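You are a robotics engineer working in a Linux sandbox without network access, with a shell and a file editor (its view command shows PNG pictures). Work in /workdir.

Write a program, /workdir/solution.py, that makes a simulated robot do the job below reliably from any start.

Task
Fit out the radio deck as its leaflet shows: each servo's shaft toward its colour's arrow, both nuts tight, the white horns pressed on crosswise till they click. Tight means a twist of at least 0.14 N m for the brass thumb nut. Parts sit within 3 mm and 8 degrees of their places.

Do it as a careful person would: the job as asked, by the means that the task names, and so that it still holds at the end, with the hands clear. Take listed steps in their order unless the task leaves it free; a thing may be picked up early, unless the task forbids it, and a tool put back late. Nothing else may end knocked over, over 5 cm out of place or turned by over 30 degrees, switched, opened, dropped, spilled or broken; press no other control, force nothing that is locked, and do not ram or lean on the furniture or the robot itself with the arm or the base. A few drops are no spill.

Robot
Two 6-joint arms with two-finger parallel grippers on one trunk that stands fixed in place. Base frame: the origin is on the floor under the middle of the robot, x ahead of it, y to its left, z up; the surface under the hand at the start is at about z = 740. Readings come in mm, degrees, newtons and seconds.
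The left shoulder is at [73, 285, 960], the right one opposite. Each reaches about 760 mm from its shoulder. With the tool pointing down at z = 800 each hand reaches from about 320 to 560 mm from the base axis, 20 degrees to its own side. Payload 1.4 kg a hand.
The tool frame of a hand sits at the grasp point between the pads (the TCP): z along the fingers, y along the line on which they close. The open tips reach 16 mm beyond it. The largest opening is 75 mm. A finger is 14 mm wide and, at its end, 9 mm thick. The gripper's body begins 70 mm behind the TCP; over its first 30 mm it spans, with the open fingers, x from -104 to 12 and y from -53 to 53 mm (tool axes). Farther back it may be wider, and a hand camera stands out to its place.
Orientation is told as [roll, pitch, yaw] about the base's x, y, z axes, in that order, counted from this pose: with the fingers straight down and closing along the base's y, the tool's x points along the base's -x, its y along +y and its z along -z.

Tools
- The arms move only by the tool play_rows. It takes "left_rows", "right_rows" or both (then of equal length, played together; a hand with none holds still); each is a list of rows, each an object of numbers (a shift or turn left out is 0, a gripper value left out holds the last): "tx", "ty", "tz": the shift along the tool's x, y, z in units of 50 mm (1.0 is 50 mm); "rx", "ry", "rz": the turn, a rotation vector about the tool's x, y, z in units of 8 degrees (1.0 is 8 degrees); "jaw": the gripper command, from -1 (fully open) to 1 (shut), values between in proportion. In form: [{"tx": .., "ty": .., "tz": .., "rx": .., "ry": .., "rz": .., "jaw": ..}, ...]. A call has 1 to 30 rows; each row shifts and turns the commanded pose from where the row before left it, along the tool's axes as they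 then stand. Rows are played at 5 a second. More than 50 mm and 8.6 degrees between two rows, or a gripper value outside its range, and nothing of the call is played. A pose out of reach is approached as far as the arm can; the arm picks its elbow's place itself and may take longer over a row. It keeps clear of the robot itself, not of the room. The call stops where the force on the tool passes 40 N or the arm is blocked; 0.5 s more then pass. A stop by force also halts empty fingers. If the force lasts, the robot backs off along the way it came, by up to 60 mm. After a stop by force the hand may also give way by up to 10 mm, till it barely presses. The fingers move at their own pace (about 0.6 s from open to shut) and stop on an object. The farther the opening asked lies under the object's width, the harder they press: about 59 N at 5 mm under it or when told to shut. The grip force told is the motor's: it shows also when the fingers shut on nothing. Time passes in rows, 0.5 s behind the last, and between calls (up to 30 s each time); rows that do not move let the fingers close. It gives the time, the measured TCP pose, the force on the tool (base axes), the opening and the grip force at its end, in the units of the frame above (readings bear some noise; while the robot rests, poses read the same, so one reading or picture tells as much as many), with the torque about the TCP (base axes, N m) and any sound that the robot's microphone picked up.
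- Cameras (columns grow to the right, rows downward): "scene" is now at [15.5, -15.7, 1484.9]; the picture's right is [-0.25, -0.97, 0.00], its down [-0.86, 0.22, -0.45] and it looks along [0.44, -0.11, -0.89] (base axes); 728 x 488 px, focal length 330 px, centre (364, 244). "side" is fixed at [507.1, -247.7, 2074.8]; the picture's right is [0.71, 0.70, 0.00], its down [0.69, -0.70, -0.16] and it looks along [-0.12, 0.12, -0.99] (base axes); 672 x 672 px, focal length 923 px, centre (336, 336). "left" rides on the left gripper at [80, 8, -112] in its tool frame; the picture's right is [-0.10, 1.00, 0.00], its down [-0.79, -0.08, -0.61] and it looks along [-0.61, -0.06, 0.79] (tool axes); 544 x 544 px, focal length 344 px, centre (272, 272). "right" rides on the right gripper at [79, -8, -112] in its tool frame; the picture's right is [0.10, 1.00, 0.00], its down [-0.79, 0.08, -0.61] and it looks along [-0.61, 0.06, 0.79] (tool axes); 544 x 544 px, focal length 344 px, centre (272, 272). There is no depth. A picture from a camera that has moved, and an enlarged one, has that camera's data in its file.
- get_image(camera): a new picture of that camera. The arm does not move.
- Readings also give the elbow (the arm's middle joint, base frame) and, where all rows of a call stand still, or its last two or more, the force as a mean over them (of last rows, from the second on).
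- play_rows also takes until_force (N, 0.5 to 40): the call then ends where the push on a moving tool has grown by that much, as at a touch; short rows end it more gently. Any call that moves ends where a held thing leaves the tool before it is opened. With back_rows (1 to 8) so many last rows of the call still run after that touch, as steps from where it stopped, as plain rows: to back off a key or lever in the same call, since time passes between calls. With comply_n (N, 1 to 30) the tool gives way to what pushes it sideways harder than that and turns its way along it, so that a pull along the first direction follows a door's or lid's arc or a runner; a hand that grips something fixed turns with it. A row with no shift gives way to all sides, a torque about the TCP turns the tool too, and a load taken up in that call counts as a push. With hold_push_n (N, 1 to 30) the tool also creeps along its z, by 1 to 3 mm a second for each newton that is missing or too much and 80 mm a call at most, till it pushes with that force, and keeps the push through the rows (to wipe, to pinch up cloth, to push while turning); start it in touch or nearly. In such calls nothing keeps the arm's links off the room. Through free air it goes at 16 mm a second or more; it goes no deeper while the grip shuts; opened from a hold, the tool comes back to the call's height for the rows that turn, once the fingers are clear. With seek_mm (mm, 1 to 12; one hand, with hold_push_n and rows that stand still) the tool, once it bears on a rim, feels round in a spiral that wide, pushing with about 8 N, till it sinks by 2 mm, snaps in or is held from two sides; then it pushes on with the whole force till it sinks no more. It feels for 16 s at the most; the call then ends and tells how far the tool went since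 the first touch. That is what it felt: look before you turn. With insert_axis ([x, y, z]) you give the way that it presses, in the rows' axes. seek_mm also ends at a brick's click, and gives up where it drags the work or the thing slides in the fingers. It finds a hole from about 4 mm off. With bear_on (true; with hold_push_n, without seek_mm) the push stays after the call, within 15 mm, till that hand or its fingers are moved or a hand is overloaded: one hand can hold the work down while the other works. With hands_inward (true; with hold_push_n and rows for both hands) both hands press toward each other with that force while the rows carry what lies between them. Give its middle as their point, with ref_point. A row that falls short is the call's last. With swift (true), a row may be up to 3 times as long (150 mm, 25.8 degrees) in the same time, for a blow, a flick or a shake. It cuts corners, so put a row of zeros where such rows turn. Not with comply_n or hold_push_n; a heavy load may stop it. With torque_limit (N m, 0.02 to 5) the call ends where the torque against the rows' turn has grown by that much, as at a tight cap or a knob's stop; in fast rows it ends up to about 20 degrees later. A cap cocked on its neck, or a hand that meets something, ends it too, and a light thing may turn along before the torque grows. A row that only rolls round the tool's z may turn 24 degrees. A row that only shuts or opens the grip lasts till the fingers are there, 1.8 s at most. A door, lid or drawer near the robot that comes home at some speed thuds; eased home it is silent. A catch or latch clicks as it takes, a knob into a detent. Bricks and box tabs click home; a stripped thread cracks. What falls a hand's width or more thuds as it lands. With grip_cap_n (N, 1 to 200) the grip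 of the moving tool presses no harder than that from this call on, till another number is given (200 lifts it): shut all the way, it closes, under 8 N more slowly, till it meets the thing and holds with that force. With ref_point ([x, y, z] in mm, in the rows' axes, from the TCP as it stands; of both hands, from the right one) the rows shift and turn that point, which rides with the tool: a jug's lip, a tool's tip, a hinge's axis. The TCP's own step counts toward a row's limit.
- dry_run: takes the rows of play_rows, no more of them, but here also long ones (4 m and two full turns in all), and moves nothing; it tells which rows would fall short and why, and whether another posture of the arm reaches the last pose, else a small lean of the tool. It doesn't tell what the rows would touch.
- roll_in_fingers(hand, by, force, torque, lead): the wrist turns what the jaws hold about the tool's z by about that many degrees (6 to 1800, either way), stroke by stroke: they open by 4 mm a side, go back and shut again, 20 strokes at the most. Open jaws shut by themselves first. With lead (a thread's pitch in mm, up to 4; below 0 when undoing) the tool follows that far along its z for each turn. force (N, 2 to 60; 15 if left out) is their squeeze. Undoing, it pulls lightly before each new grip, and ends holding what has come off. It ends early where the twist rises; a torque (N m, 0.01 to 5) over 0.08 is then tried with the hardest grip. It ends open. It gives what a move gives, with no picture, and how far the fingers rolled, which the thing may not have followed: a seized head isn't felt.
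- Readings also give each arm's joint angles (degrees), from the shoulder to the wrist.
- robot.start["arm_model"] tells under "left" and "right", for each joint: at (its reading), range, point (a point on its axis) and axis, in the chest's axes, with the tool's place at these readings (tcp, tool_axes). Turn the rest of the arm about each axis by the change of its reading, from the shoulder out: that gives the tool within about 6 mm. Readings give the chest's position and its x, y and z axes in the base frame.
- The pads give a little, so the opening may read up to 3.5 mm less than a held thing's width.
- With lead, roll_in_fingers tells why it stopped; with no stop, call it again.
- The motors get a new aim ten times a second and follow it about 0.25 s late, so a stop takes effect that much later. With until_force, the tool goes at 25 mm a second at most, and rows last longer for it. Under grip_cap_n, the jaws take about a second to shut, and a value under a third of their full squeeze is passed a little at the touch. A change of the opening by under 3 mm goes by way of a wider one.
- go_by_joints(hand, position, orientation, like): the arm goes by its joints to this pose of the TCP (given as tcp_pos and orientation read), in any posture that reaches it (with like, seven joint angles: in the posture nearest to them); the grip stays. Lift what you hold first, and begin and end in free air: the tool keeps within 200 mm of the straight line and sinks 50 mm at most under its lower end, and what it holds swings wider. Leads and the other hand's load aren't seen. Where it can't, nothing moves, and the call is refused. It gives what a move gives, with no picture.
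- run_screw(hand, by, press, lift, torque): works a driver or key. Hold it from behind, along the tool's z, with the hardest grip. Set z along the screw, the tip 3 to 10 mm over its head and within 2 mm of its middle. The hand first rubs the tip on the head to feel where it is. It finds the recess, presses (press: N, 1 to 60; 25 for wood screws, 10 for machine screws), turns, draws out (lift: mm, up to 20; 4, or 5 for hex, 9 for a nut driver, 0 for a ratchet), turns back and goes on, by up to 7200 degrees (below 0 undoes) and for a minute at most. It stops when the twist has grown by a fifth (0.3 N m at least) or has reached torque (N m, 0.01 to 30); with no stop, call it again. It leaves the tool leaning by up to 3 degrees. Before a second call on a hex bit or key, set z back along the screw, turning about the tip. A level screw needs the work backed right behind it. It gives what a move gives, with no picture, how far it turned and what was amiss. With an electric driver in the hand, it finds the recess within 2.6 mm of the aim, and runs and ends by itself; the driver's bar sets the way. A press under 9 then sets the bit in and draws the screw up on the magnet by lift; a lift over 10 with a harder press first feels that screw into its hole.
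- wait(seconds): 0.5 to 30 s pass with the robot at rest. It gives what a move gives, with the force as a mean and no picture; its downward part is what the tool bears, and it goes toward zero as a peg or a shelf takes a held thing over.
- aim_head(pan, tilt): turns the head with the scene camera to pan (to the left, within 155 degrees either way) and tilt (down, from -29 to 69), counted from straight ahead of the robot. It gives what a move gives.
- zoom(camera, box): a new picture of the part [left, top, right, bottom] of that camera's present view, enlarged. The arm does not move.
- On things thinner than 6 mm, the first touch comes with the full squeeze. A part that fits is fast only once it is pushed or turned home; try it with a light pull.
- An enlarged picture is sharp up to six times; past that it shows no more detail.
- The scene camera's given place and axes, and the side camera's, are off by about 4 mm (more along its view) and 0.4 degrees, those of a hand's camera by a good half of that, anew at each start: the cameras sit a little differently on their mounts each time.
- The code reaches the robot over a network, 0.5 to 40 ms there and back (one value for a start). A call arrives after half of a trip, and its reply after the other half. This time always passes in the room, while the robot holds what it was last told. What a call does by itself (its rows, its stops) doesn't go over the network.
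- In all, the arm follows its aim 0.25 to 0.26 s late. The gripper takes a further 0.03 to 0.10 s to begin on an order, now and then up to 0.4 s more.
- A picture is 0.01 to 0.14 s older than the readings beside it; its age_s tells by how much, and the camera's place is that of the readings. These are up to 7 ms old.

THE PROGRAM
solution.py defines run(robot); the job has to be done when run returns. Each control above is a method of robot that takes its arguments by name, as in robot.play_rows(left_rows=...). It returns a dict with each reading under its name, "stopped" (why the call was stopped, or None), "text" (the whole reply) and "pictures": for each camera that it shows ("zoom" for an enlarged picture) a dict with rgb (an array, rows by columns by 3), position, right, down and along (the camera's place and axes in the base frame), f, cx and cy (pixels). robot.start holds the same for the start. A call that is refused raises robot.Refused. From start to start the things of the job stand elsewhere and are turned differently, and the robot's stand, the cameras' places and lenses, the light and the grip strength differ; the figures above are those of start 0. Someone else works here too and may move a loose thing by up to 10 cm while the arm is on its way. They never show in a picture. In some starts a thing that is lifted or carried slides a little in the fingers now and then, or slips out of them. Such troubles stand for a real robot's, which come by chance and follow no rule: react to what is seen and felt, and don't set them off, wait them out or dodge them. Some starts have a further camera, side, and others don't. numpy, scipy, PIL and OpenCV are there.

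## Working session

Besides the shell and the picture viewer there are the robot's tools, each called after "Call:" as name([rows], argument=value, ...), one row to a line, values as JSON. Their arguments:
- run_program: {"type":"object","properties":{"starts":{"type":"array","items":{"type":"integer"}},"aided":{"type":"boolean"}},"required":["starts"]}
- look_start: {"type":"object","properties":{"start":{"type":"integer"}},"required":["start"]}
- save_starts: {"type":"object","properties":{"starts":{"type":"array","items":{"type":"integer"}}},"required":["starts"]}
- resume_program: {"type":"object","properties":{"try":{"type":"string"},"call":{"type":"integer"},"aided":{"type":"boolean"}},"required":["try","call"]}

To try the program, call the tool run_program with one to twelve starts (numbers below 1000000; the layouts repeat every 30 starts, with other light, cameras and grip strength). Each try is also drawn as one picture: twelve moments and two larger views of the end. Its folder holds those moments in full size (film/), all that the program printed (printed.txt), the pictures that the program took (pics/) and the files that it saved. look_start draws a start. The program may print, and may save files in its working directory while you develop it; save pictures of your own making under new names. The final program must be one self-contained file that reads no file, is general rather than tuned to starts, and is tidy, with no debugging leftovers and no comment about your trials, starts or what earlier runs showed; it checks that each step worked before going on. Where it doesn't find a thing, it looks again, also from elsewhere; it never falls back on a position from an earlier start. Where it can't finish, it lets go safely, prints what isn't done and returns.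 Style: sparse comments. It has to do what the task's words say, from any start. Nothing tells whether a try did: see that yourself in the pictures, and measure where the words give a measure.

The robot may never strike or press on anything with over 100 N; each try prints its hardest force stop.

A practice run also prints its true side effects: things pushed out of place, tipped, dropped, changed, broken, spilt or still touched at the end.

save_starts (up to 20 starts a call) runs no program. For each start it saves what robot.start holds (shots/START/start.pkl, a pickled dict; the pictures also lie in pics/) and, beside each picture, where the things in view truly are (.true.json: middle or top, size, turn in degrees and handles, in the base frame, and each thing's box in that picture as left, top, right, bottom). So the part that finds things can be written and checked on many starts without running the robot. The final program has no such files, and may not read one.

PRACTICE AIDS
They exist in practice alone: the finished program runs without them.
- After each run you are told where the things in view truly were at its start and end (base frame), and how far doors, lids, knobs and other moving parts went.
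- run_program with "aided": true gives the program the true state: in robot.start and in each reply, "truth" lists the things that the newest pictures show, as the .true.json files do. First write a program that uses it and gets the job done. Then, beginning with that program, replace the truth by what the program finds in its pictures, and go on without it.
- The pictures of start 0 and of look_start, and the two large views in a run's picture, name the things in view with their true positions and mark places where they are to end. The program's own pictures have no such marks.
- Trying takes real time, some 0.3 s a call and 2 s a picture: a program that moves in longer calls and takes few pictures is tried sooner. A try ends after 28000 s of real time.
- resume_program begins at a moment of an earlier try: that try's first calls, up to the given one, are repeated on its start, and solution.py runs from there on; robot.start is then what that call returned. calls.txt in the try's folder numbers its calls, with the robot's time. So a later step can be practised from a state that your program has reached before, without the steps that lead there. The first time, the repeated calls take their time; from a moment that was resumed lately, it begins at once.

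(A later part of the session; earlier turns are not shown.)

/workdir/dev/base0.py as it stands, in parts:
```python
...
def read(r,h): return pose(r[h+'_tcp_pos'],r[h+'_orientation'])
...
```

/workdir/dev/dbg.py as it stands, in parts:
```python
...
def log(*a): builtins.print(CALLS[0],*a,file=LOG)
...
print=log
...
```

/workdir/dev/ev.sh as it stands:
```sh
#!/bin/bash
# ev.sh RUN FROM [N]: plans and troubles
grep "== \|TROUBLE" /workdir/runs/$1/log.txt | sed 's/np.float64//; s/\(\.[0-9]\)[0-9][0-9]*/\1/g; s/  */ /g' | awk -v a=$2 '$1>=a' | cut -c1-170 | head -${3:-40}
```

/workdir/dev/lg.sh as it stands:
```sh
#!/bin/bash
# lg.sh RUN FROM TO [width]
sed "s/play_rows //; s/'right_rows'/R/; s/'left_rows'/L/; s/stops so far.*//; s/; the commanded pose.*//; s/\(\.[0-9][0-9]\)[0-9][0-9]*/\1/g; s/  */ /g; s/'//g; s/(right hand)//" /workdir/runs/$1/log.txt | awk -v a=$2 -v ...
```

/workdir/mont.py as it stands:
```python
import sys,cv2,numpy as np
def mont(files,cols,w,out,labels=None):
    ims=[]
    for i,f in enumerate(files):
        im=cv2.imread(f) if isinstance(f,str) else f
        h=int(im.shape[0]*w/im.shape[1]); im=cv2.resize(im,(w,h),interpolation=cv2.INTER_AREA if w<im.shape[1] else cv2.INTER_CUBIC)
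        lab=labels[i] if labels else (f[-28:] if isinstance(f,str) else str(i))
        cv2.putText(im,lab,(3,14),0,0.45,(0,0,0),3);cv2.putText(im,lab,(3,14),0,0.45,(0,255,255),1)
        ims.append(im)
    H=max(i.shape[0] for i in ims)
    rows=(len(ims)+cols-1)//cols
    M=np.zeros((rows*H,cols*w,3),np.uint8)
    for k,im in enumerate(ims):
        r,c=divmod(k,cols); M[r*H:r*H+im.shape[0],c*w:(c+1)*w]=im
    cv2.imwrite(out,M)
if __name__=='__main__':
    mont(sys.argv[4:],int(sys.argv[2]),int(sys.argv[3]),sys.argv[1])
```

```bash
cd /workdir; dev/lg.sh 030_start5 795 870 170 | grep -v "sight deck\|sight f" | awk '{ if ($2=="sight" && $1>822 && $4<0.7) next; print}' | head -75; cat src/e_arm.py
```

```text
795 {R: 1} [407.6, -137.5, 815.3] [0.9, -36.6, 80.6] F [-1.7, -1.6, 7.9] T [-0.04, 0.05, 0.0] w 11.0 59.0 
795 press [ 6.5 -4.2 2.2 -1. -2.4 0.3] 17.92 7.9
796 {R: 1} [408.5, -136.8, 814.9] [0.7, -36.9, 80.8] F [-1.7, -0.8, 8.2] T [-0.05, 0.07, 0.03] w 11.0 58.5 
796 press [ 7.4 -5. 1.8 -1.1 -2.7 0.4] 20.02 8.2
797 {R: 1} [410.1, -136.7, 816.2] [0.5, -37.1, 80.8] F [0.1, -0.4, 0.6] T [-0.09, 0.03, -0.01] w 11.0 59.3 
798 {R: 1} [410.4, -135.8, 816.4] [0.2, -37.2, 81.2] F [-2.0, 0.1, 1.1] T [0.01, 0.03, -0.02] w 18.9 0.0 
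799 {R: 3} [409.5, -136.9, 837.7] [0.6, -37.0, 80.9] F [-0.6, -0.1, 0.5] T [0.03, -0.01, -0.01] w 18.9 0.0 
800 {R: 1} [409.4, -136.9, 837.6] [0.6, -37.0, 80.9] F [0.1, -0.1, -0.8] T [0.01, -0.04, 0.04] w 18.9 0.0 
801 {R: 1} [409.8, -137.0, 838.1] [0.5, -37.1, 80.9] F [0.5, -1.0, -0.8] T [0.01, 0.02, 0.0] w 0.3 45.6 
802 {R: 3} [402.2, -147.7, 828.3] [0.8, -36.7, 81.0] F [1.1, -0.2, 0.9] T [-0.05, 0.04, -0.01] w 0.3 45.1 
803 {R: 1} [401.7, -147.8, 826.5] [0.6, -36.8, 81.1] F [0.4, 0.1, -0.1] T [-0.03, -0.01, -0.01] w 0.3 45.7 
804 {R: 1} [403.2, -147.4, 825.7] [0.0, -37.0, 81.5] F [0.2, 1.1, 0.2] T [0.01, 0.04, 0.0] w 0.3 45.2 
805 {R: 1} [402.4, -147.2, 822.5] [0.0, -37.2, 81.2] F [0.3, 0.0, 1.1] T [-0.06, 0.03, 0.02] w 0.3 45.3 
806 {R: 1} [401.3, -147.2, 818.1] [0.8, -37.0, 80.7] F [0.0, 0.4, 1.5] T [-0.02, 0.02, 0.01] w 0.3 45.1 
807 {R: 1} [401.5, -147.6, 817.9] [0.9, -37.1, 80.6] F [-2.8, 0.7, 2.1] T [-0.1, 0.05, -0.04] w 0.3 44.9 
808 {R: 1} [401.4, -147.2, 817.8] [1.1, -37.4, 80.4] F [-1.1, -1.3, 3.5] T [-0.03, 0.0, -0.03] w 0.3 45.2 
809 {R: 1} [401.4, -146.8, 817.5] [1.1, -37.4, 80.5] F [-2.3, -0.9, 5.0] T [-0.03, 0.0, 0.03] w 0.3 45.1 
810 {R: 1} [401.6, -147.0, 817.4] [1.1, -37.4, 80.5] F [-2.6, -1.7, 6.4] T [-0.01, 0.05, -0.01] w 0.3 44.6 
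811 {R: 1} [401.0, -146.4, 817.1] [1.3, -37.8, 80.5] F [-1.6, -2.6, 9.7] T [-0.07, 0.06, 0.03] w 0.3 45.3 
812 {R: 1} [401.0, -146.4, 816.8] [1.4, -37.8, 80.5] F [-3.8, -3.0, 10.6] T [-0.09, -0.01, 0.01] w 0.3 45.5 
813 {R: 1} [401.0, -146.7, 816.2] [1.8, -38.4, 80.2] F [-5.7, -3.5, 12.7] T [0.0, 0.04, 0.03] w 0.3 45.3 
814 {R: 1} [401.1, -146.8, 815.9] [2.0, -39.2, 79.9] F [-5.0, -5.0, 15.1] T [-0.03, 0.07, 0.05] w 0.3 45.1 
815 {R: 1} [401.1, -146.9, 815.4] [2.4, -40.5, 79.4] F [-5.9, -5.4, 15.5] T [0.01, 0.03, 0.09] w 0.3 45.1 
816 {R: 1} [401.2, -147.3, 815.2] [3.0, -41.7, 78.9] F [-5.5, -5.1, 14.4] T [0.02, 0.06, 0.04] w 0.3 45.2 
817 {R: 1} [400.7, -146.8, 817.2] [3.4, -42.3, 78.5] F [2.2, -1.1, 0.9] T [-0.01, 0.05, 0.03] w 0.3 45.9 
817 TROUBLE the horn does not click
818 {R: 1} [399.3, -146.4, 817.2] [3.8, -42.7, 78.1] F [1.3, -0.3, 0.5] T [0.04, 0.08, 0.03] w 7.9 0.1 
819 {R: 5} [397.4, -147.1, 882.1] [4.1, -42.5, 77.9] F [0.1, 0.3, -0.9] T [0.01, -0.06, -0.01] w 7.9 0.1 
819 == plan horn 0.71 (right, 36, 5, np.float64(50.0)) [ 407.2 -136.2 798.1 0.3 -0.2 83.2]
820 {R: 18} [405.0, -142.4, 848.4] [-1.0, -5.0, -8.8] F [-1.8, 0.3, 0.5] T [-0.02, 0.05, 0.0] w 49.9 0.0 
821 {R: 1} [404.7, -141.7, 848.4] [-0.9, -5.1, -8.7] F [0.1, -1.1, -0.1] T [-0.01, 0.02, 0.0] w 49.9 0.1 
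822 sight horn 0.39 [15.8 -8.8 1.9 0.2 0.2 20.3]
822 TROUBLE the horn is not where it was
823 {R: 1} [404.5, -142.0, 847.6] [-1.3, -5.2, -8.7] F [-1.2, -0.6, 0.0] T [0.02, 0.02, 0.01] w 58.3 0.1 
824 {R: 3} [403.1, -143.3, 885.1] [-1.5, -4.8, -8.7] F [0.7, 0.7, -1.1] T [0.02, -0.02, 0.02] w 58.3 0.1 
825 {R: 6} [402.4, -145.3, 947.6] [-1.7, -3.7, 22.9] F [-4.4, -2.0, -2.2] T [0.04, -0.01, -0.02] w 74.9 0.1 
826 {R: 1} [402.3, -145.5, 947.8] [-1.7, -3.7, 22.8] F [0.1, -0.3, -0.8] T [0.02, 0.01, -0.01] w 74.9 0.2 
827 fitted horn on the yellow servo 0.27 [-1. 0.3 0.4 -0.2 0.1 2. ]
828 {R: 2} [387.2, -151.2, 928.7] [-1.7, -3.6, 23.1] F [2.6, 0.7, 0.6] T [-0.02, 0.02, -0.01] w 74.9 0.0 
829 {R: 1} [387.2, -151.2, 928.6] [-1.7, -3.5, 23.0] F [1.6, 0.3, 0.6] T [-0.04, 0.03, -0.01] w 74.9 0.1 
835 {R: 7} [374.0, -13.8, 931.6] [-1.5, -4.3, 40.9] F [-1.8, -1.1, -1.4] T [0.01, -0.06, 0.0] w 74.9 0.1 
836 {R: 1} [374.2, -14.0, 931.2] [-1.5, -4.3, 40.9] F [-1.7, -1.1, -0.4] T [0.03, 0.0, 0.01] w 74.9 0.0 
838 sight horn 0.72 [-7.3 4.8 2.4 10.1 20.3 -7. ]
838 sight horn 0.97 [ 1.6 -2. 1.1 -17. -11.6 -6. ]
838 == plan horn inf [] [525.1 44.5 740. 0. -0. 41.5]
838 == by relay 5.23
838 == relay horn right 36 -5 True [ 419.8 -122.1 799.9 -22. -0.3 -72.2] [ 538.5 -227. 744.1 -9.5 -10. -32.7]
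839 {R: 9} [420.8, -124.0, 859.3] [-2.0, 5.6, 17.3] F [0.0, 0.3, 0.3] T [-0.02, 0.0, 0.02] w 50.2 0.0 
840 {R: 1} [420.7, -123.9, 858.5] [-2.0, 5.6, 17.3] F [-0.3, 0.1, 0.3] T [-0.01, 0.01, 0.0] w 50.2 0.2 
841 sight horn 0.92 [ 1.8 -0.9 -3.9 0.3 -2.4 -1.8]
842 {R: 3} [416.8, -126.6, 843.3] [-2.2, 6.1, 16.0] F [-0.6, 0.6, 0.3] T [-0.01, 0.0, 0.03] w 50.2 0.0 
843 sight horn 0.99 [ 0.6 -0.2 0. -0.4 -1.2 -1.2]
844 {R: 4} [418.0, -127.8, 820.5] [-1.9, 5.5, 14.8] F [0.8, 0.1, 1.2] T [-0.05, 0.03, -0.02] w 50.2 0.0 
845 {R: 1} [418.3, -127.9, 818.0] [-1.9, 5.5, 14.8] F [-0.3, -0.2, -0.2] T [-0.03, 0.01, 0.01] w 50.2 0.1 
846 {R: 1} [417.9, -127.7, 814.3] [-1.9, 5.6, 14.9] F [0.1, 0.4, 0.5] T [-0.02, 0.04, -0.03] w 50.2 0.1 
846 at [ 0.2 -0.3 0.9 -0.1 -0.2 0.2]
847 {R: 1, grip_cap_n: 200} [417.7, -126.9, 814.8] [-1.6, 6.0, 14.9] F [-0.7, 0.9, 0.9] T [0.03, 0.0, -0.01] w 0.0 45.3 
847 TROUBLE the fingers did not close on the horn
848 {R: 1} [419.2, -127.2, 814.7] [-1.8, 5.7, 14.9] F [2.1, 0.4, 1.4] T [0.01, 0.01, -0.02] w 7.6 0.2 
849 {R: 6} [419.1, -127.2, 886.7] [-1.8, 6.1, 15.0] F [-1.4, -1.3, -0.8] T [0.07, -0.03, -0.04] w 7.6 0.0 
849 == plan horn inf [] [525.1 44.5 740. 0. -0. 41.5]
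849 == by relay 9.56
849 == relay horn right 36 -10 True [ 418.7 -125.6 801.2 -24.4 -3.9 -74.4] [ 539.7 -226.3 745.3 -6.2 -16.1 -3.7]
850 {R: 4} [418.8, -127.6, 862.0] [-2.3, 10.4, 14.9] F [-2.7, -1.0, -0.5] T [0.01, -0.03, 0.01] w 49.5 0.1 
851 {R: 1} [418.9, -127.8, 862.0] [-2.3, 10.4, 14.9] F [-1.2, -0.1, 0.8] T [0.0, 0.0, 0.0] w 49.5 0.1 
852 TROUBLE the horn is not where it was
853 {R: 1} [419.2, -128.0, 860.6] [-2.4, 10.7, 14.9] F [-2.2, -1.6, 0.4] T [0.0, -0.01, -0.02] w 57.4 0.1 
854 {R: 2} [425.3, -126.3, 886.7] [-2.1, 9.5, 14.9] F [0.1, 0.2, -0.8] T [-0.02, -0.05, -0.05] w 57.4 0.0 
855 {R: 4} [403.8, -144.5, 945.5] [-1.4, -3.6, 22.8] F [5.4, 1.2, 1.7] T [0.01, 0.03, -0.04] w 74.7 0.1 
856 {R: 1} [403.6, -144.1, 945.2] [-1.4, -3.5, 22.8] F [0.5, 0.5, -0.4] T [0.0, 0.0, -0.04] w 74.7 0.0 
857 fitted horn on the yellow servo 0.29 [-1.4 0.7 -1.1 -0.6 -2.6 4.7]
858 {R: 2} [401.1, -136.9, 928.2] [-1.6, -3.9, 24.1] F [1.8, 0.2, -0.4] T [0.01, 0.05, 0.04] w 74.7 0.0 
859 {R: 1} [401.1, -136.9, 928.3] [-1.6, -3.9, 24.1] F [0.7, 0.4, 0.5] T [0.02, 0.02, 0.0] w 74.7 0.0 
865 {R: 7} [375.4, -14.0, 930.9] [-1.4, -4.2, 40.7] F [-1.5, -2.0, 0.0] T [0.01, -0.03, -0.01] w 74.7 0.0 
866 {R: 1} [375.4, -14.0, 930.9] [-1.4, -4.2, 40.7] F [-1.8, -1.5, -0.8] T [-0.01, 0.0, 0.03] w 74.7 0.1 


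# ---------------------------------------------------------------- one arm

class Trouble(Exception):
    """A step did not work."""


def bend(q, errors):
    """How far the links lie from their motors' readings: fixed offsets and the sag under their weight."""
    a, b, c = np.radians([q[1], q[1] + q[2] - CRANK, q[1] + q[2] + q[3]])
    levers = np.cumsum([140 * np.sin(c), FORE * np.sin(b), UPPER * np.sin(a)]) / (100, 250, 400)
    return errors[:6] + np.r_[0, errors[6:10] * np.r_[levers[::-1], np.sin(np.radians(q[4]))], 0]


def between(A, B, mm=35.0, degrees=7.0):
    """Evenly spaced poses from A to B, without A."""
    shift, spin = B[:3, 3] - A[:3, 3], offset(inv(A) @ B)[3:]
    n = int(max(1, np.ceil(norm(shift) / mm), np.ceil(norm(spin) / degrees)))
    return [frame(A[:3, 3] + shift * k / n, A[:3, :3] @ turn(spin, k / n)) for k in range(1, n + 1)]


class Arm:
    """Poses are true ones, as far as they are known; only read and aim are in the motors' terms."""

    def __init__(self, robot, hand):
        self.robot, self.hand = robot, hand
        self.errors = np.zeros(10)
        self.sightings = []
        self.part = self.held = self.grasp = None
        self.parked = self.mounted = self.clicked = False
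        self.adrift = True
        self.take(robot.start)
        self.aim = self.read
        self.camera = View(robot.start["pictures"][hand])
        self.mount = inv(self.read) @ self.camera.told

    def take(self, reply):
        get = lambda name: reply[f"{self.hand}_{name}"]
        R = Rotation.from_euler("xyz", get("orientation"), degrees=True).as_matrix()
        self.read = frame(get("tcp_pos"), R @ DOWN)
        self.q = joints(self.hand, self.read)
        self.angles, self.width = get("joint angles"), get("grip_width")
        self.push, self.twist = get("ft_force")[2], get("wrist_torque")[2]
        lines = reply.get("text", "").split("\n")
        self.stopped = reply.get("stopped") or any("out of reach" in line for line in lines)
        self.clicked |= any(line.startswith("heard") and ("snap" in line or "click" in line) for line in lines)

    @property
    def pose(self):
        return forward(self.hand, self.q + bend(self.q, self.errors))

    @property
    def lead(self):
        """How far the aim lies under the tool: up to 5 mm in free air, then some 0.5 N for each mm."""
        return self.read[2, 3] - self.aim[2, 3]

    def command(self, T):
        true = q = joints(self.hand, T)
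        for _ in range(2):
            q = true - bend(q, self.errors)
        return forward(self.hand, np.clip(q, LOWEST + (1, 1, -4, 1, 1, 1), HIGHEST - 1))

    def play(self, aims, opening=None, **options):
        """Plays motor poses; gives whether all of them ran."""
        aims = [T for A, B in zip([self.aim] + aims, aims) for T in between(A, B, 48, 8.4)]
        for first in range(0, len(aims), 30):
            rows = []
            for T in aims[first:first + 30]:
                v = offset(inv(self.aim) @ T) / (50, 50, 50, 8, 8, 8)
                rows.append(dict(zip(("tx", "ty", "tz", "rx", "ry", "rz"), v.tolist())))
                if opening is not None:
                    rows[-1]["jaw"] = float(np.clip(1 - opening / 37.5, -1, 1))
                self.aim = T
            self.take(self.robot.play_rows(**{f"{self.hand}_rows": rows}, **options))
            if self.stopped:
                self.aim, self.adrift = self.read, True
                return False
        return True

    def sync(self):
        """After a stop the robot's own aim is not known exactly; this sets it anew."""
        if self.adrift:
            turned = Rotation.from_matrix(self.aim[:3, :3] @ DOWN).as_euler("xyz", degrees=True)
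            with contextlib.suppress(self.robot.Refused):
                self.take(self.robot.go_by_joints(hand=self.hand, position=self.aim[:3, 3].tolist(),
                                                  orientation=turned.tolist(), like=list(self.angles)))
                self.adrift = False

    def follow(self, path, opening=None):
        """Goes through free air and comes to rest."""
        if not self.play([self.command(T) for T in path], opening):
            raise Trouble(f"the {self.hand} arm was stopped on its way")
        for _ in range(4):
            before = self.read
            self.play([self.aim])
            if norm(offset(inv(before) @ self.read)) < 1:
                break
        self.sync()

    def move(self, T, opening=None, mm=35.0, **options):
        return self.play(between(self.aim, self.command(T), mm), opening, **options)

    def nudge(self, T, mm=10.0, **options):
        """Moves the aim by as much as the tool lies from T."""
        goal = self.command(T)
        aim = frame(self.aim[:3, 3] + goal[:3, 3] - self.read[:3, 3], self.aim[:3, :3] @ self.read[:3, :3].T @ goal[:3, :3])
        return self.play(between(self.aim, aim, mm), **options)

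    def grip(self, opening, **options):
        self.play([self.aim], opening, **options)

    def settle(self, T, tolerance=0.5, tries=6, axes=np.eye(3)):
        """Works the tool to T against the joints' friction."""
        goal = self.command(T)
        for _ in range(tries):
            miss = goal[:3, 3] - self.read[:3, 3]
            spin = offset(inv(self.read) @ goal)[3:]
            if norm(axes @ miss) < tolerance and norm(spin) < tolerance:
                return True
            self.play([frame(self.aim[:3, 3] + 0.6 * miss, self.aim[:3, :3] @ turn(spin, 0.6))])
        return False

    def creep(self, T, down=1.5, lead=4.5):
        """A small step down that keeps the tool in line with T; lead bounds how hard it pushes."""
        goal, here = self.command(raised(T, self.pose[2, 3] - down - T[2, 3])), self.read[:3, 3]
        p = self.aim[:3, 3] + np.r_[0.5 * (goal[:2, 3] - here[:2]), -down]
        R = self.aim[:3, :3] @ turn(offset(inv(self.read) @ goal)[3:], 0.5)
        R = self.read[:3, :3] @ turn(np.clip(offset(frame(R=self.read[:3, :3].T @ R))[3:], -1.5, 1.5), 1)
        self.play([frame(np.clip(p, here - (5, 5, lead), here + 5), R)])

    def lower(self, T, lead=10.0):
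        """Creeps down to T, or till the tool rests on something; gives the height that is left."""
        for _ in range(25):
            height = self.pose[2, 3] - T[2, 3]
            if height < 0.7:
                break
            if self.lead > lead - 0.3:
                self.relax()
                break
            self.creep(T, np.clip(height + max(0, 2 - self.lead), 1.2, 3), lead)
        return self.pose[2, 3] - T[2, 3]

    def check_hold(self):
        if self.width < self.grasp.width - 6:
            raise Trouble(f"the {self.part.kind.name} has slipped out of the fingers")

    def relax(self):
        self.play([raised(self.read, -1)])

    def screens(self):
        tool = inv(self.mount)
        return [(FINGERS[side], tool @ flat(0, side * self.width / 2)) for side in (-1, 1)] + [(PALM, tool)]

    def look(self, points=None, least=150):
        """A picture from the hand, enlarged around the given points."""
        camera = self.pose @ self.mount
        if points is None:
            picture = self.robot.get_image(camera=self.hand)["pictures"][self.hand]
        else:
            whole = self.camera
            uv = np.clip(whole.pixels(apply(inv(camera), points)), 0, whole.size)
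            half = np.clip(np.ptp(uv, axis=0).max() + 30, least, whole.size.min()) / 2
            middle = np.clip((uv.min(0) + uv.max(0)) / 2, half, whole.size - half)
            box = np.r_[np.ceil(middle - half), np.floor(middle + half)]
            picture = self.robot.zoom(camera=self.hand, box=box.tolist())["pictures"]["zoom"]
        return View(picture, camera, self.screens())

    def find_mount(self):
        """Places the camera on the hand by where it sees the open fingertips."""
        shape = [Solid(solid.points + (0, side * 37.5, 0), solid.colour)
                 for side in (-1, 1) for solid in FINGERS[side]] + PALM
        view = self.look(apply(self.pose, [(0, -46, 16), (0, 46, 16), (-30, 0, -15)]))
        view.screens = []
        T, found, _ = fit_edges(view, shape, inv(self.mount), (2, 2, 2.5, 0.15, 0.15, 0.15), 5)
        if found > 0.75:
            self.mount = inv(T)
        return found > 0.75


def calibrate(arm, deck, deck_too):
    """Fits the arm's errors, and if asked the deck's place, to its sightings of the deck and of the horn holder.

    Of the holder only this is known: it stands on the table, square to the robot."""
    spread = np.array([1, 1.5, 1.5, 1.5, 2.5, 2.5, 0.7, 0.7, 1, 0.7])
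    noise = {True: np.diag([0.7, 0.7, 0.5, 0.15, 0.15, 0.15]) ** 2, False: np.diag([300, 300, 1, 0.5, 1, 0.15]) ** 2}
    weights = [np.linalg.cholesky(np.linalg.inv(np.linalg.inv(H + 1e-4 * np.eye(6)) + noise[holder is None])).T
               for _, _, H, holder in arm.sightings]

    def place(x):
        return flat(x[0], x[1], TABLE, x[2]) if deck_too else deck

    def misfit(x):
        return np.concatenate([x[3:] / spread] + [
            W @ offset(inv(forward(arm.hand, q + bend(q, x[3:])) @ arm.mount @ T) @ (place(x) if holder is None else holder))
            for (q, T, _, holder), W in zip(arm.sightings, weights)])

    x = np.r_[deck[:2, 3], yaw_of(deck), arm.errors]
    for loss in ("linear", "soft_l1"):
        x = least_squares(misfit, x, loss=loss, f_scale=2.0, max_nfev=10).x
    arm.errors = x[3:]
    return place(x)
```

```bash
cd /workdir/runs/030_start5/dbg; ls | awk -F. '$1+0>=733 && $1+0<=850' | tr '\n' ' '; cd /workdir; python mont.py /tmp/m.png 4 400 runs/030_start5/dbg/{733,740,776,819,822}.jpg runs/030_start5/dbg/r{776,819,822}.png
```

```text
733.jpg 736.jpg 740.jpg 768.jpg 772.jpg 776.jpg 822.jpg 827.jpg 830.jpg 831.jpg 832.jpg 833.jpg 834.jpg 837.jpg 838.jpg 841.jpg 843.jpg [ WARN:0@0.063] global loadsave.cpp:275 findDecoder imread_('runs/030_start5/dbg/819.jpg'): can't open/read file: check file path/integrity
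Traceback (most recent call last):
  File "/workdir/mont.py", line 17, in <module>
    mont(sys.argv[4:],int(sys.argv[2]),int(sys.argv[3]),sys.argv[1])
    ~~~~^^^^^^^^^^^^^^^^^^^^^^^^^^^^^^^^^^^^^^^^^^^^^^^^^^^^^^^^^^^^
  File "/workdir/mont.py", line 6, in mont
    h=int(im.shape[0]*w/im.shape[1]); im=cv2.resize(im,(w,h),interpolation=cv2.INTER_AREA if w<im.shape[1] else cv2.INTER_CUBIC)
          ^^^^^^^^
AttributeError: 'NoneType' object has no attribute 'shape'
```

```bash
cd /workdir; python mont.py /tmp/m.png 3 480 runs/030_start5/dbg/{733,776,822,843,852}.jpg runs/030_start5/dbg/r857.png 2>&1 | tail -1; ls runs/030_start5/dbg | awk -F. '$1+0>=850 && $1+0<=870' | tr '\n' ' '
```

```text
852.jpg 857.jpg 860.jpg 861.jpg 862.jpg 863.jpg 864.jpg 867.jpg 868.jpg 869.jpg 870.jpg 
```

View /tmp/m.png

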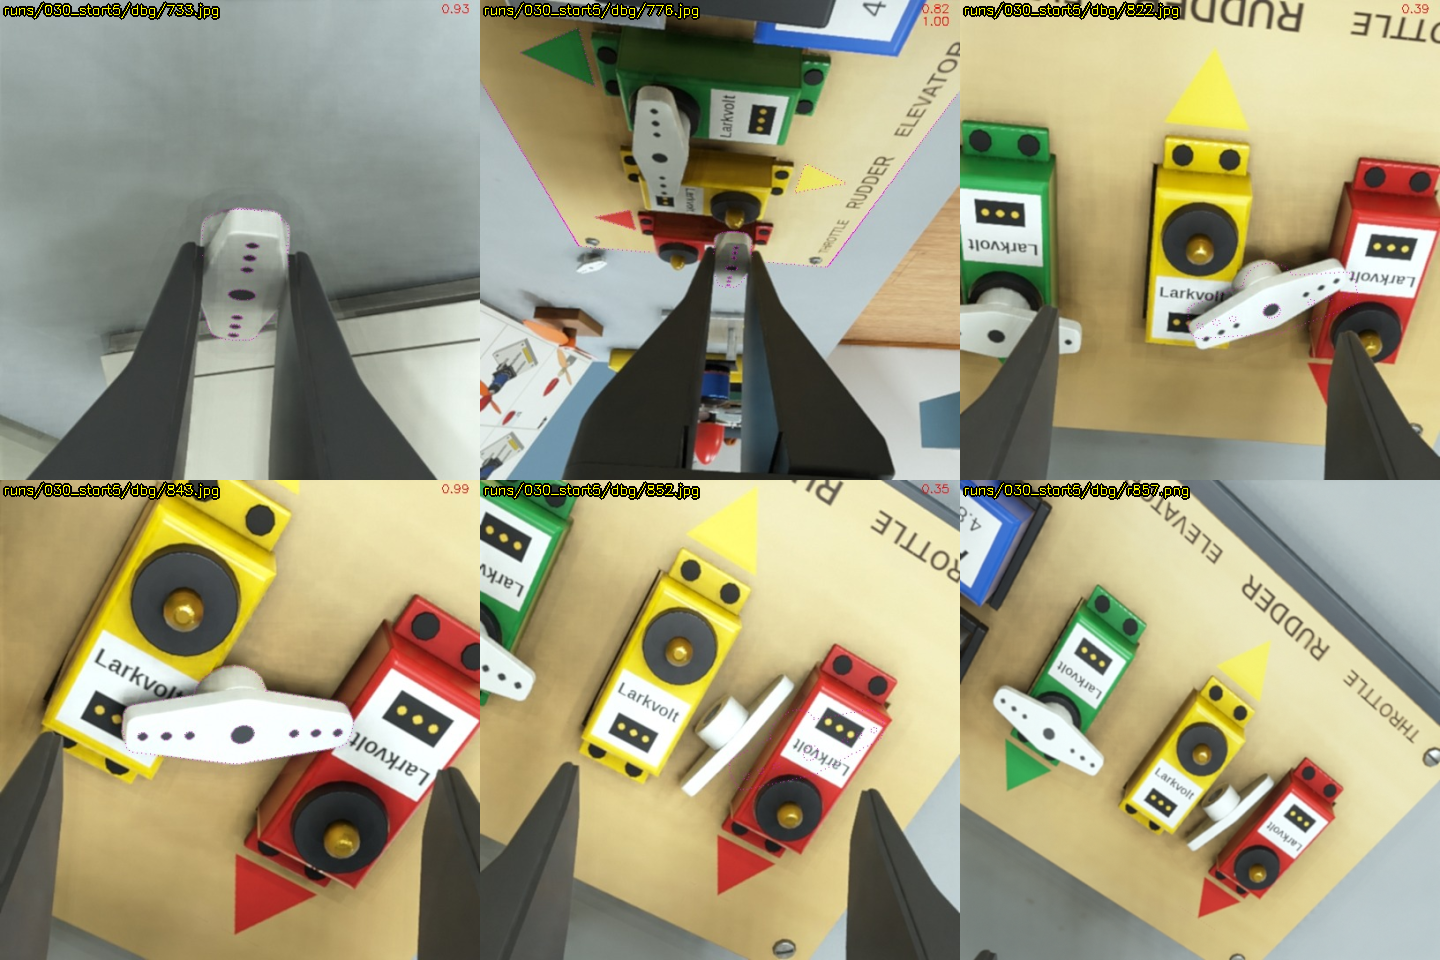

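```bash
cd /workdir
for s in 4 6 7 15 19 20 24 27 29; do echo "--- $s: $(tail -1 runs/030_start$s/log.txt | cut -c1-40)"; grep TROUBLE runs/030_start$s/log.txt | sed 's/TROUBLE //; s/the //g' | tr '\n' '|' | cut -c1-900; echo; done; dev/ev.sh 030_start17 600 200 | head -22
```

```text
--- 4: 945 The radio deck is fitted out.
129 right arm was stopped on its way|

--- 6: 2171 The radio deck is fitted out.
527 fingers did not close on nut by battery|604 nut is not where it was|616 there is less room at nut than it seemed|878 nut could not be brought to hand|1062 fingers do not get down beside nut|1330 nut could not be brought to hand|1342 there is less room at nut than it seemed|1515 there is less room at nut than it seemed|2001 horn does not click|2006 horn is not where it was|2027 horn has moved|2042 fingers did not close on horn|2049 horn has moved|2065 fingers did not close on horn|

--- 7: 798 The radio deck is fitted out.

--- 15: 949 The radio deck is fitted out.
306 fingers did not close on nut by receiver|350 nut is not where it was|495 fingers do not get down beside nut|500 there is less room at nut than it seemed|506 there is less room at nut than it seemed|521 fingers do not get down beside nut|528 there is less room at nut than it seemed|

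--- 19: 848 The radio deck is fitted out.
140 receiver is not where it was|326 fingers did not close on nut by receiver|

--- 20: 855 The radio deck is fitted out.
165 receiver is not where it was|227 battery is not in fingers as it was|287 fingers did not close on horn|

--- 24: 780 The radio deck is fitted out.

--- 27: 759 The radio deck is fitted out.

--- 29: 1521 The radio deck is fitted out.

636 == strokes right 30 169.9
716 == strokes right 31 179.9
731 == plan horn 4.6 ('right', 36, 20, (50.0)) [ 603.2 -226.3 740. -0. 0. -87. ]
766 == plan horn 4.7 ('right', 36, 15, (50.0)) [ 578.7 -299.9 740. -0. 0. -55.4]
802 == plan horn inf [] [ 519.3 -575.1 740. 0. -0. 55.8]
802 == by relay 18.8
802 == relay horn right 10.5 -30 False [ 519.3 -575.1 740. 0. -0. 55.8] [ 417.9 -142.3 740. 0. 0. 120. ]
816 TROUBLE the fingers did not close on the horn
818 == plan horn inf [] [ 519.5 -577.2 740. 0. -0. 55.7]
818 == by relay 23.2
818 == relay horn right 10.5 -30 False [ 519.5 -577.2 740. 0. -0. 55.7] [ 417.9 -142.3 740. 0. 0. 120. ]
823 TROUBLE there is less room at the horn than it seemed
825 == plan horn inf [] [ 525.6 -586.3 740. 0. -0. 81.8]
825 == by relay 32.6
825 == relay horn right 10.5 50 False [ 525.6 -586.3 740. 0. -0. 81.8] [ 417.9 -142.3 740. 0. 0. 120. ]
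834 TROUBLE the fingers did not close on the horn
836 == plan horn inf [] [ 522. -585.3 740. 0. -0. 81.9]
836 == by relay 46.7
836 == relay horn right 10.5 -38 False [ 522. -585.3 740. 0. -0. 81.9] [ 417.9 -142.3 740. 0. 0. 120. ]
850 TROUBLE the fingers do not get down beside the horn
852 == plan horn inf [] [ 523.5 -584. 740. 0. -0. 78.7]
852 == by relay 35.4
```

```bash
cd /workdir; dev/lg.sh 030_start17 802 836 150 | grep -v "sight deck\|sight f"; python mont.py /tmp/m.png 3 480 $(ls runs/030_start17/dbg/*.jpg | awk -F/ '{split($4,a,"."); if (a[1]>=803 && a[1]<=836) print}' | head -6)
```

```text
802 sight horn 0.96 [-0.1 0. 1.4 -2.4 -0.1 0.2]
802 fitted horn on the yellow servo 0.95 [-0.1 0. 1.4 -2.4 -0.1 0.2]
802 == plan horn inf [] [ 519.3 -575.1 740. 0. -0. 55.8]
802 == by relay 18.81
802 == relay horn right 10.5 -30 False [ 519.3 -575.1 740. 0. -0. 55.8] [ 417.9 -142.3 740. 0. 0. 120. ]
805 sight horn 1.00 [-0.7 -1.7 1.3 0.5 -0.1 -0. ]
807 sight horn 1.00 [-0.8 0.4 -0. 0.4 -0.1 -0.2]
815 at [ 1.1 -2.7 -1.8 0.4 0.3 0.1]
816 {R: 1, grip_cap_n: 200} [535.6, -568.3, 766.5] [-21.2, 26.6, 45.0] F [-2.4, 1.4, 0.5] T [-0.02, -0.05, 0.01] w 0.0 40.6
816 TROUBLE the fingers did not close on the horn
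818 == plan horn inf [] [ 519.5 -577.2 740. 0. -0. 55.7]
818 == by relay 23.21
818 == relay horn right 10.5 -30 False [ 519.5 -577.2 740. 0. -0. 55.7] [ 417.9 -142.3 740. 0. 0. 120. ]
823 sight horn 1.00 [ -4.1 -10.1 2.1 0.7 -0.2 26.1]
823 TROUBLE there is less room at the horn than it seemed
825 == plan horn inf [] [ 525.6 -586.3 740. 0. -0. 81.8]
825 == by relay 32.69
825 == relay horn right 10.5 50 False [ 525.6 -586.3 740. 0. -0. 81.8] [ 417.9 -142.3 740. 0. 0. 120. ]
828 sight horn 0.96 [-0.9 3.1 2.2 0.4 0.2 -0.4]
830 sight horn 0.96 [1.3 0.6 0.3 0.5 0. 0.5]
833 at [-0.5 -0.1 1.2 0.2 -0.2 0.4]
834 {R: 1, grip_cap_n: 200} [539.1, -560.6, 761.9] [4.4, -49.0, -101.2] F [0.2, 2.2, 1.4] T [-0.01, 0.04, -0.02] w 0.0 40.3
834 TROUBLE the fingers did not close on the horn
836 == plan horn inf [] [ 522. -585.3 740. 0. -0. 81.9]
836 == by relay 46.79
836 == relay horn right 10.5 -38 False [ 522. -585.3 740. 0. -0. 81.9] [ 417.9 -142.3 740. 0. 0. 120. ]
```

```bash
cd /workdir; dev/ev.sh 030_start6 480 60 | cut -c1-150; for r in 6:515:530 15:296:308 19:316:328; do IFS=: read s a b <<<$r; echo "--- $s"; dev/lg.sh 030_start$s $a $b 160 | grep -v "sight deck\|sight f"; done
```

```text
482 == plan nut 7.5 ('right', 21.4, 45, (35.4)) [ 575. -391.4 740. -0. -0. 7.7]
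482 == by relay 7.3
520 == strokes right 32 180.0
527 TROUBLE the fingers did not close on the nut by the battery
536 == plan nut inf [] [ 384.2 -267.3 794. 179.7 -10.4 0. ]
536 == by relay 75.2
536 == relay nut right 21.4 45 True [ 384.2 -267.3 794. 179.7 -10.4 0. ] [346. 53.6 763.5 85.3 49.3 45.1]
568 == plan nut inf [] [351. 47.1 751. 52.1 -91.1 -91.1]
568 == by relay 12.5
568 == relay nut right 21.4 -30 True [351. 47.1 751. 52.1 -91.1 -91.1] [ 560.4 -220.2 743.9 -0. 23.5 178.5]
601 == plan nut inf [] [ 564. -220.5 750. 176.7 34.2 0. ]
601 == by relay 82.9
601 == relay nut right 21.4 40 True [ 564. -220.5 750. 176.7 34.2 0. ] [346.1 53.6 763.6 -57.6 99.8 -83.8]
604 TROUBLE the nut is not where it was
613 == plan nut inf [] [ 596.1 -265.5 750. 178.9 20.1 0. ]
613 == by relay 73.1
613 == relay nut right 21.4 45 True [ 596.1 -265.5 750. 178.9 20.1 0. ] [346. 53.6 763.5 24.8 92.6 -22.7]
616 TROUBLE there is less room at the nut than it seemed
618 == plan nut inf [] [ 595.4 -264.4 750. 179.7 10.1 0. ]
618 == by relay 129.9
618 == relay nut right 21.4 20 True [ 595.4 -264.4 750. 179.7 10.1 0. ] [ 560.8 -173.9 750.9 179.8 -0. -7.9]
652 == plan nut inf [] [ 560.9 -174.8 750. 124.7 129.8 0. ]
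652 == by relay 67.2
652 == relay nut right 21.4 45 True [ 560.9 -174.8 750. 124.7 129.8 0. ] [346. 53.6 763.3 24.8 92.6 -22.7]
683 == plan nut inf [] [354.7 44.7 751. 52. -91.1 -91.1]
683 == by relay 12.9
683 == relay nut right 21.4 -30 True [354.7 44.7 751. 52. -91.1 -91.1] [ 560.4 -220.2 743.9 -0. 23.5 178.5]
716 == plan nut inf [] [ 562.3 -221.3 750. 91.2 155.2 0. ]
716 == by relay 121.2
716 == relay nut right 21.4 -5 True [ 562.3 -221.3 750. 91.2 155.2 0. ] [ 560.4 -173.9 750. 127.3 -127.3 -0. ]
749 == plan nut inf [] [ 562.1 -174.5 750. 166.4 68.6 0. ]
749 == by relay 125.6
749 == relay nut right 21.4 20 True [ 562.1 -174.5 750. 166.4 68.6 0. ] [ 560.8 -173.9 750.9 -124.7 -124.7 5.4]
780 == plan nut inf [] [ 561.6 -175.9 750. 68.4 166.5 0. ]
780 == by relay 125.7
780 == relay nut right 21.4 20 True [ 561.6 -175.9 750. 68.4 166.5 0. ] [ 560.8 -173.9 750.9 -0. -175. -0. ]
810 == plan nut inf [] [ 564.8 -175.9 750. 165.4 70.9 0. ]
810 == by relay 126.2
810 == relay nut right 21.4 20 True [ 564.8 -175.9 750. 165.4 70.9 0. ] [ 560.8 -173.9 750.9 -124.7 -124.7 5.4]
850 == plan nut inf [] [ 562.8 -174.5 750. 166.9 -67.4 -0. ]
850 == by relay 125.6
850 == relay nut right 21.4 20 True [ 562.8 -174.5 750. 166.9 -67.4 -0. ] [ 560.8 -173.9 750.9 179.8 -0. -7.9]
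878 TROUBLE the nut could not be brought to hand
887 == plan nut inf [] [ 561.6 -173.7 750. 178.1 26. 0. ]
887 == by relay 130.1
887 == relay nut right 21.4 15 True [ 561.6 -173.7 750. 178.1 26. 0. ] [ 560.4 -173.9 750. 180. 0. 0. ]
918 == plan nut inf [] [ 563.5 -175.2 750. 89.8 156. 0. ]
918 == by relay 121.1
918 == relay nut right 21.4 -5 True [ 563.5 -175.2 750. 89.8 156. 0. ] [ 560.4 -173.9 750. -127.3 127.3 -0. ]
955 == plan nut inf [] [ 562. -173.6 750. 179.4 14.8 0. ]
955 == by relay 123.9
955 == relay nut right 21.4 15 True [ 562. -173.6 750. 179.4 14.8 0. ] [ 560.4 -173.9 750. 180. -0. 0. ]
992 == plan nut inf [] [ 562.6 -175.3 750. -166.6 68.2 -0. ]
992 == by relay 125.6
992 == relay nut right 21.4 20 True [ 562.6 -175.3 750. -166.6 68.2 -0. ] [ 560.8 -173.9 750.9 179.8 -0. -7.9]
1023 == plan nut inf [] [ 561.9 -172.5 750. 45.3 174.2 0. ]
1023 == by relay 83.5
1023 == relay nut right 21.4 40 True [ 561.9 -172.5 750. 45.3 174.2 0. ] [346.1 53.6 763.6 -57.6 99.8 -83.8]
1051 == plan nut inf [] [354.2 45.7 751. 52. -91.1 -91.1]
1051 == by relay 12.9
--- 6
515 {R: 30, torque_limit: 0.3} [378.5, -241.0, 840.7] [-1.7, -52.0, -65.2] F [-0.6, -3.9, 0.6] T [-0.05, -0.04, 0.05] w 19.5 52.2
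516 {R: 3, torque_limit: 0.3} [378.2, -241.0, 841.3] [-1.9, -52.3, -72.0] F [1.0, -1.2, -0.4] T [-0.03, -0.01, 0.03] w 19.5 51.6
520 == strokes right 32 180.0
524 sight nut 0.12 [ 0.1 -0.1 0.3 0.2 0.1 -0. ]
524 fitted nut by the battery 0.12 [ 0.1 -0.1 5.3 0.2 0.1 -0. ]
527 {R: 1, grip_cap_n: 40} [379.5, -240.3, 838.9] [1.7, 1.2, 127.0] F [-0.1, -0.4, 0.1] T [-0.02, -0.02, -0.01] w 0.0 16.0
527 TROUBLE the fingers did not close on the nut by the battery
--- 15
297 {R: 4, torque_limit: 0.3} [344.2, -218.2, 833.6] [-2.1, 31.2, 44.6] F [-0.4, -1.3, 3.5] T [0.02, 0.01, -0.02] w 20.5 56.9
301 == strokes right 32 180.0
304 sight nut 0.14 [ 0.6 -0.4 0.2 0.5 0.5 -0.1]
304 fitted nut by the receiver 0.13 [ 0.6 -0.4 5.2 0.5 0.5 -0.1]
306 {R: 1, grip_cap_n: 40} [345.8, -217.5, 843.9] [-4.4, 2.2, 133.7] F [-1.3, 0.0, 1.3] T [0.0, 0.03, 0.01] w 0.0 0.1
306 TROUBLE the fingers did not close on the nut by the receiver
--- 19
319 == strokes right 32 180.0
322 sight nut 0.34 [-0.3 0.3 -3.3 -0.1 0.2 -0.1]
322 fitted nut by the receiver 0.34 [-0.3 0.2 1.7 -0.1 0.2 -0.1]
326 {R: 1, grip_cap_n: 40} [367.5, -182.0, 840.0] [-2.1, -0.9, 131.0] F [3.1, 1.2, 0.3] T [-0.01, -0.01, -0.01] w 0.1 19.7
326 TROUBLE the fingers did not close on the nut by the receiver
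```

```bash
cd /workdir; cat > dev/ins.py <<'E'
import sys,re,glob,collections
rows=[]
for f in sorted(sum((glob.glob(f'/workdir/runs/{r}_start*/log.txt') for r in sys.argv[1:]),[])):
    L=open(f).read().split('\n'); cur=None
    for l in L:
        m=re.match(r"(\d+) == plan ([a-z ]+) ([\d.]+|inf) \('(\w+)', ([\d.]+), (-?\d+)",l)
        if '== plan' in l or '== relay' in l: 
            cur=None
            if m: cur=dict(run=f.split('/')[-2],call=int(m[1]),kind=m[2].split()[-1],w=float(m[5]),lean=int(m[6]),hand=m[4],enter=0,miss=0,tr='',strokes=0); rows.append(cur)
        elif cur is not None:
            if ' enter ' in l: cur['enter']+=1
            if ' miss ' in l: cur['miss']+=1
            if 'TROUBLE' in l: cur['tr']=l.split('TROUBLE')[1]; cur=None
            elif ' stroke ' in l: cur=None
rows=[r for r in rows if r['enter']]
for kind in ('servo','receiver','battery','strap','nut','horn'):
    g=collections.defaultdict(list)
    for r in rows:
        if r['kind']==kind: g[(r['w'],int(abs(r['lean'])//10*10)*(1 if r['lean']>-10 else -1))].append(r)
    for k in sorted(g): print(kind,k,len(g[k]),'steps',sorted(r['enter'] for r in g[k])[-6:],[ (r['run'][1:].replace('_start',':'),r['call'],r['tr'][5:30]) for r in g[k] if r['tr']])
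E
python dev/ins.py 028 029 030
```

```text
servo (20.0, 0) 53 steps [10, 11, 12, 13, 14, 17] []
servo (20.0, 10) 5 steps [5, 6, 7, 7, 10] []
servo (20.0, 20) 2 steps [6, 12] []
servo (40.0, -10) 2 steps [6, 17] []
servo (40.0, 0) 9 steps [7, 7, 7, 8, 11, 12] [('28:4', 92, 'yellow servo sticks')]
servo (40.0, 40) 1 steps [9] []
receiver (48.0, -10) 2 steps [6, 8] []
receiver (48.0, 0) 15 steps [10, 12, 12, 13, 14, 18] []
receiver (48.0, 10) 2 steps [12, 14] []
receiver (48.0, 30) 1 steps [4] []
receiver (48.0, 40) 2 steps [5, 9] []
battery (48.0, 0) 20 steps [11, 12, 14, 14, 14, 15] []
battery (48.0, 10) 2 steps [5, 10] []
strap (16.0, -10) 1 steps [11] []
strap (16.0, 0) 14 steps [10, 11, 11, 11, 14, 26] []
strap (16.0, 10) 4 steps [6, 7, 11, 12] []
strap (16.0, 20) 1 steps [7] []
strap (28.0, 0) 2 steps [9, 11] []
nut (21.4, -30) 3 steps [4, 10, 10] [('30:15', 266, 'fingers did not close on ')]
nut (21.4, -20) 2 steps [5, 8] []
nut (21.4, -10) 1 steps [4] []
nut (21.4, 0) 32 steps [11, 11, 16, 26, 51, 73] [('28:6', 365, 'fingers did not close on ')]
nut (21.4, 20) 1 steps [12] []
nut (21.4, 30) 1 steps [27] []
nut (21.4, 40) 4 steps [3, 9, 9, 27] [('30:19', 292, 'fingers did not close on '), ('30:6', 482, 'fingers did not close on ')]
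nut (21.4, 50) 2 steps [8, 8] []
horn (12.2, -20) 1 steps [6] []
horn (12.2, 0) 2 steps [10, 11] []
horn (12.2, 30) 1 steps [40] [('30:5', 718, 'horn does not click')]
horn (36.0, 0) 36 steps [10, 11, 12, 13, 14, 35] [('28:4', 934, 'horn does not click'), ('30:5', 1245, 'orn was found')]
horn (36.0, 10) 9 steps [8, 8, 8, 9, 10, 25] []
horn (36.0, 20) 4 steps [6, 9, 28, 34] []
horn (36.0, 40) 1 steps [9] [('30:6', 1942, 'horn does not click')]
```

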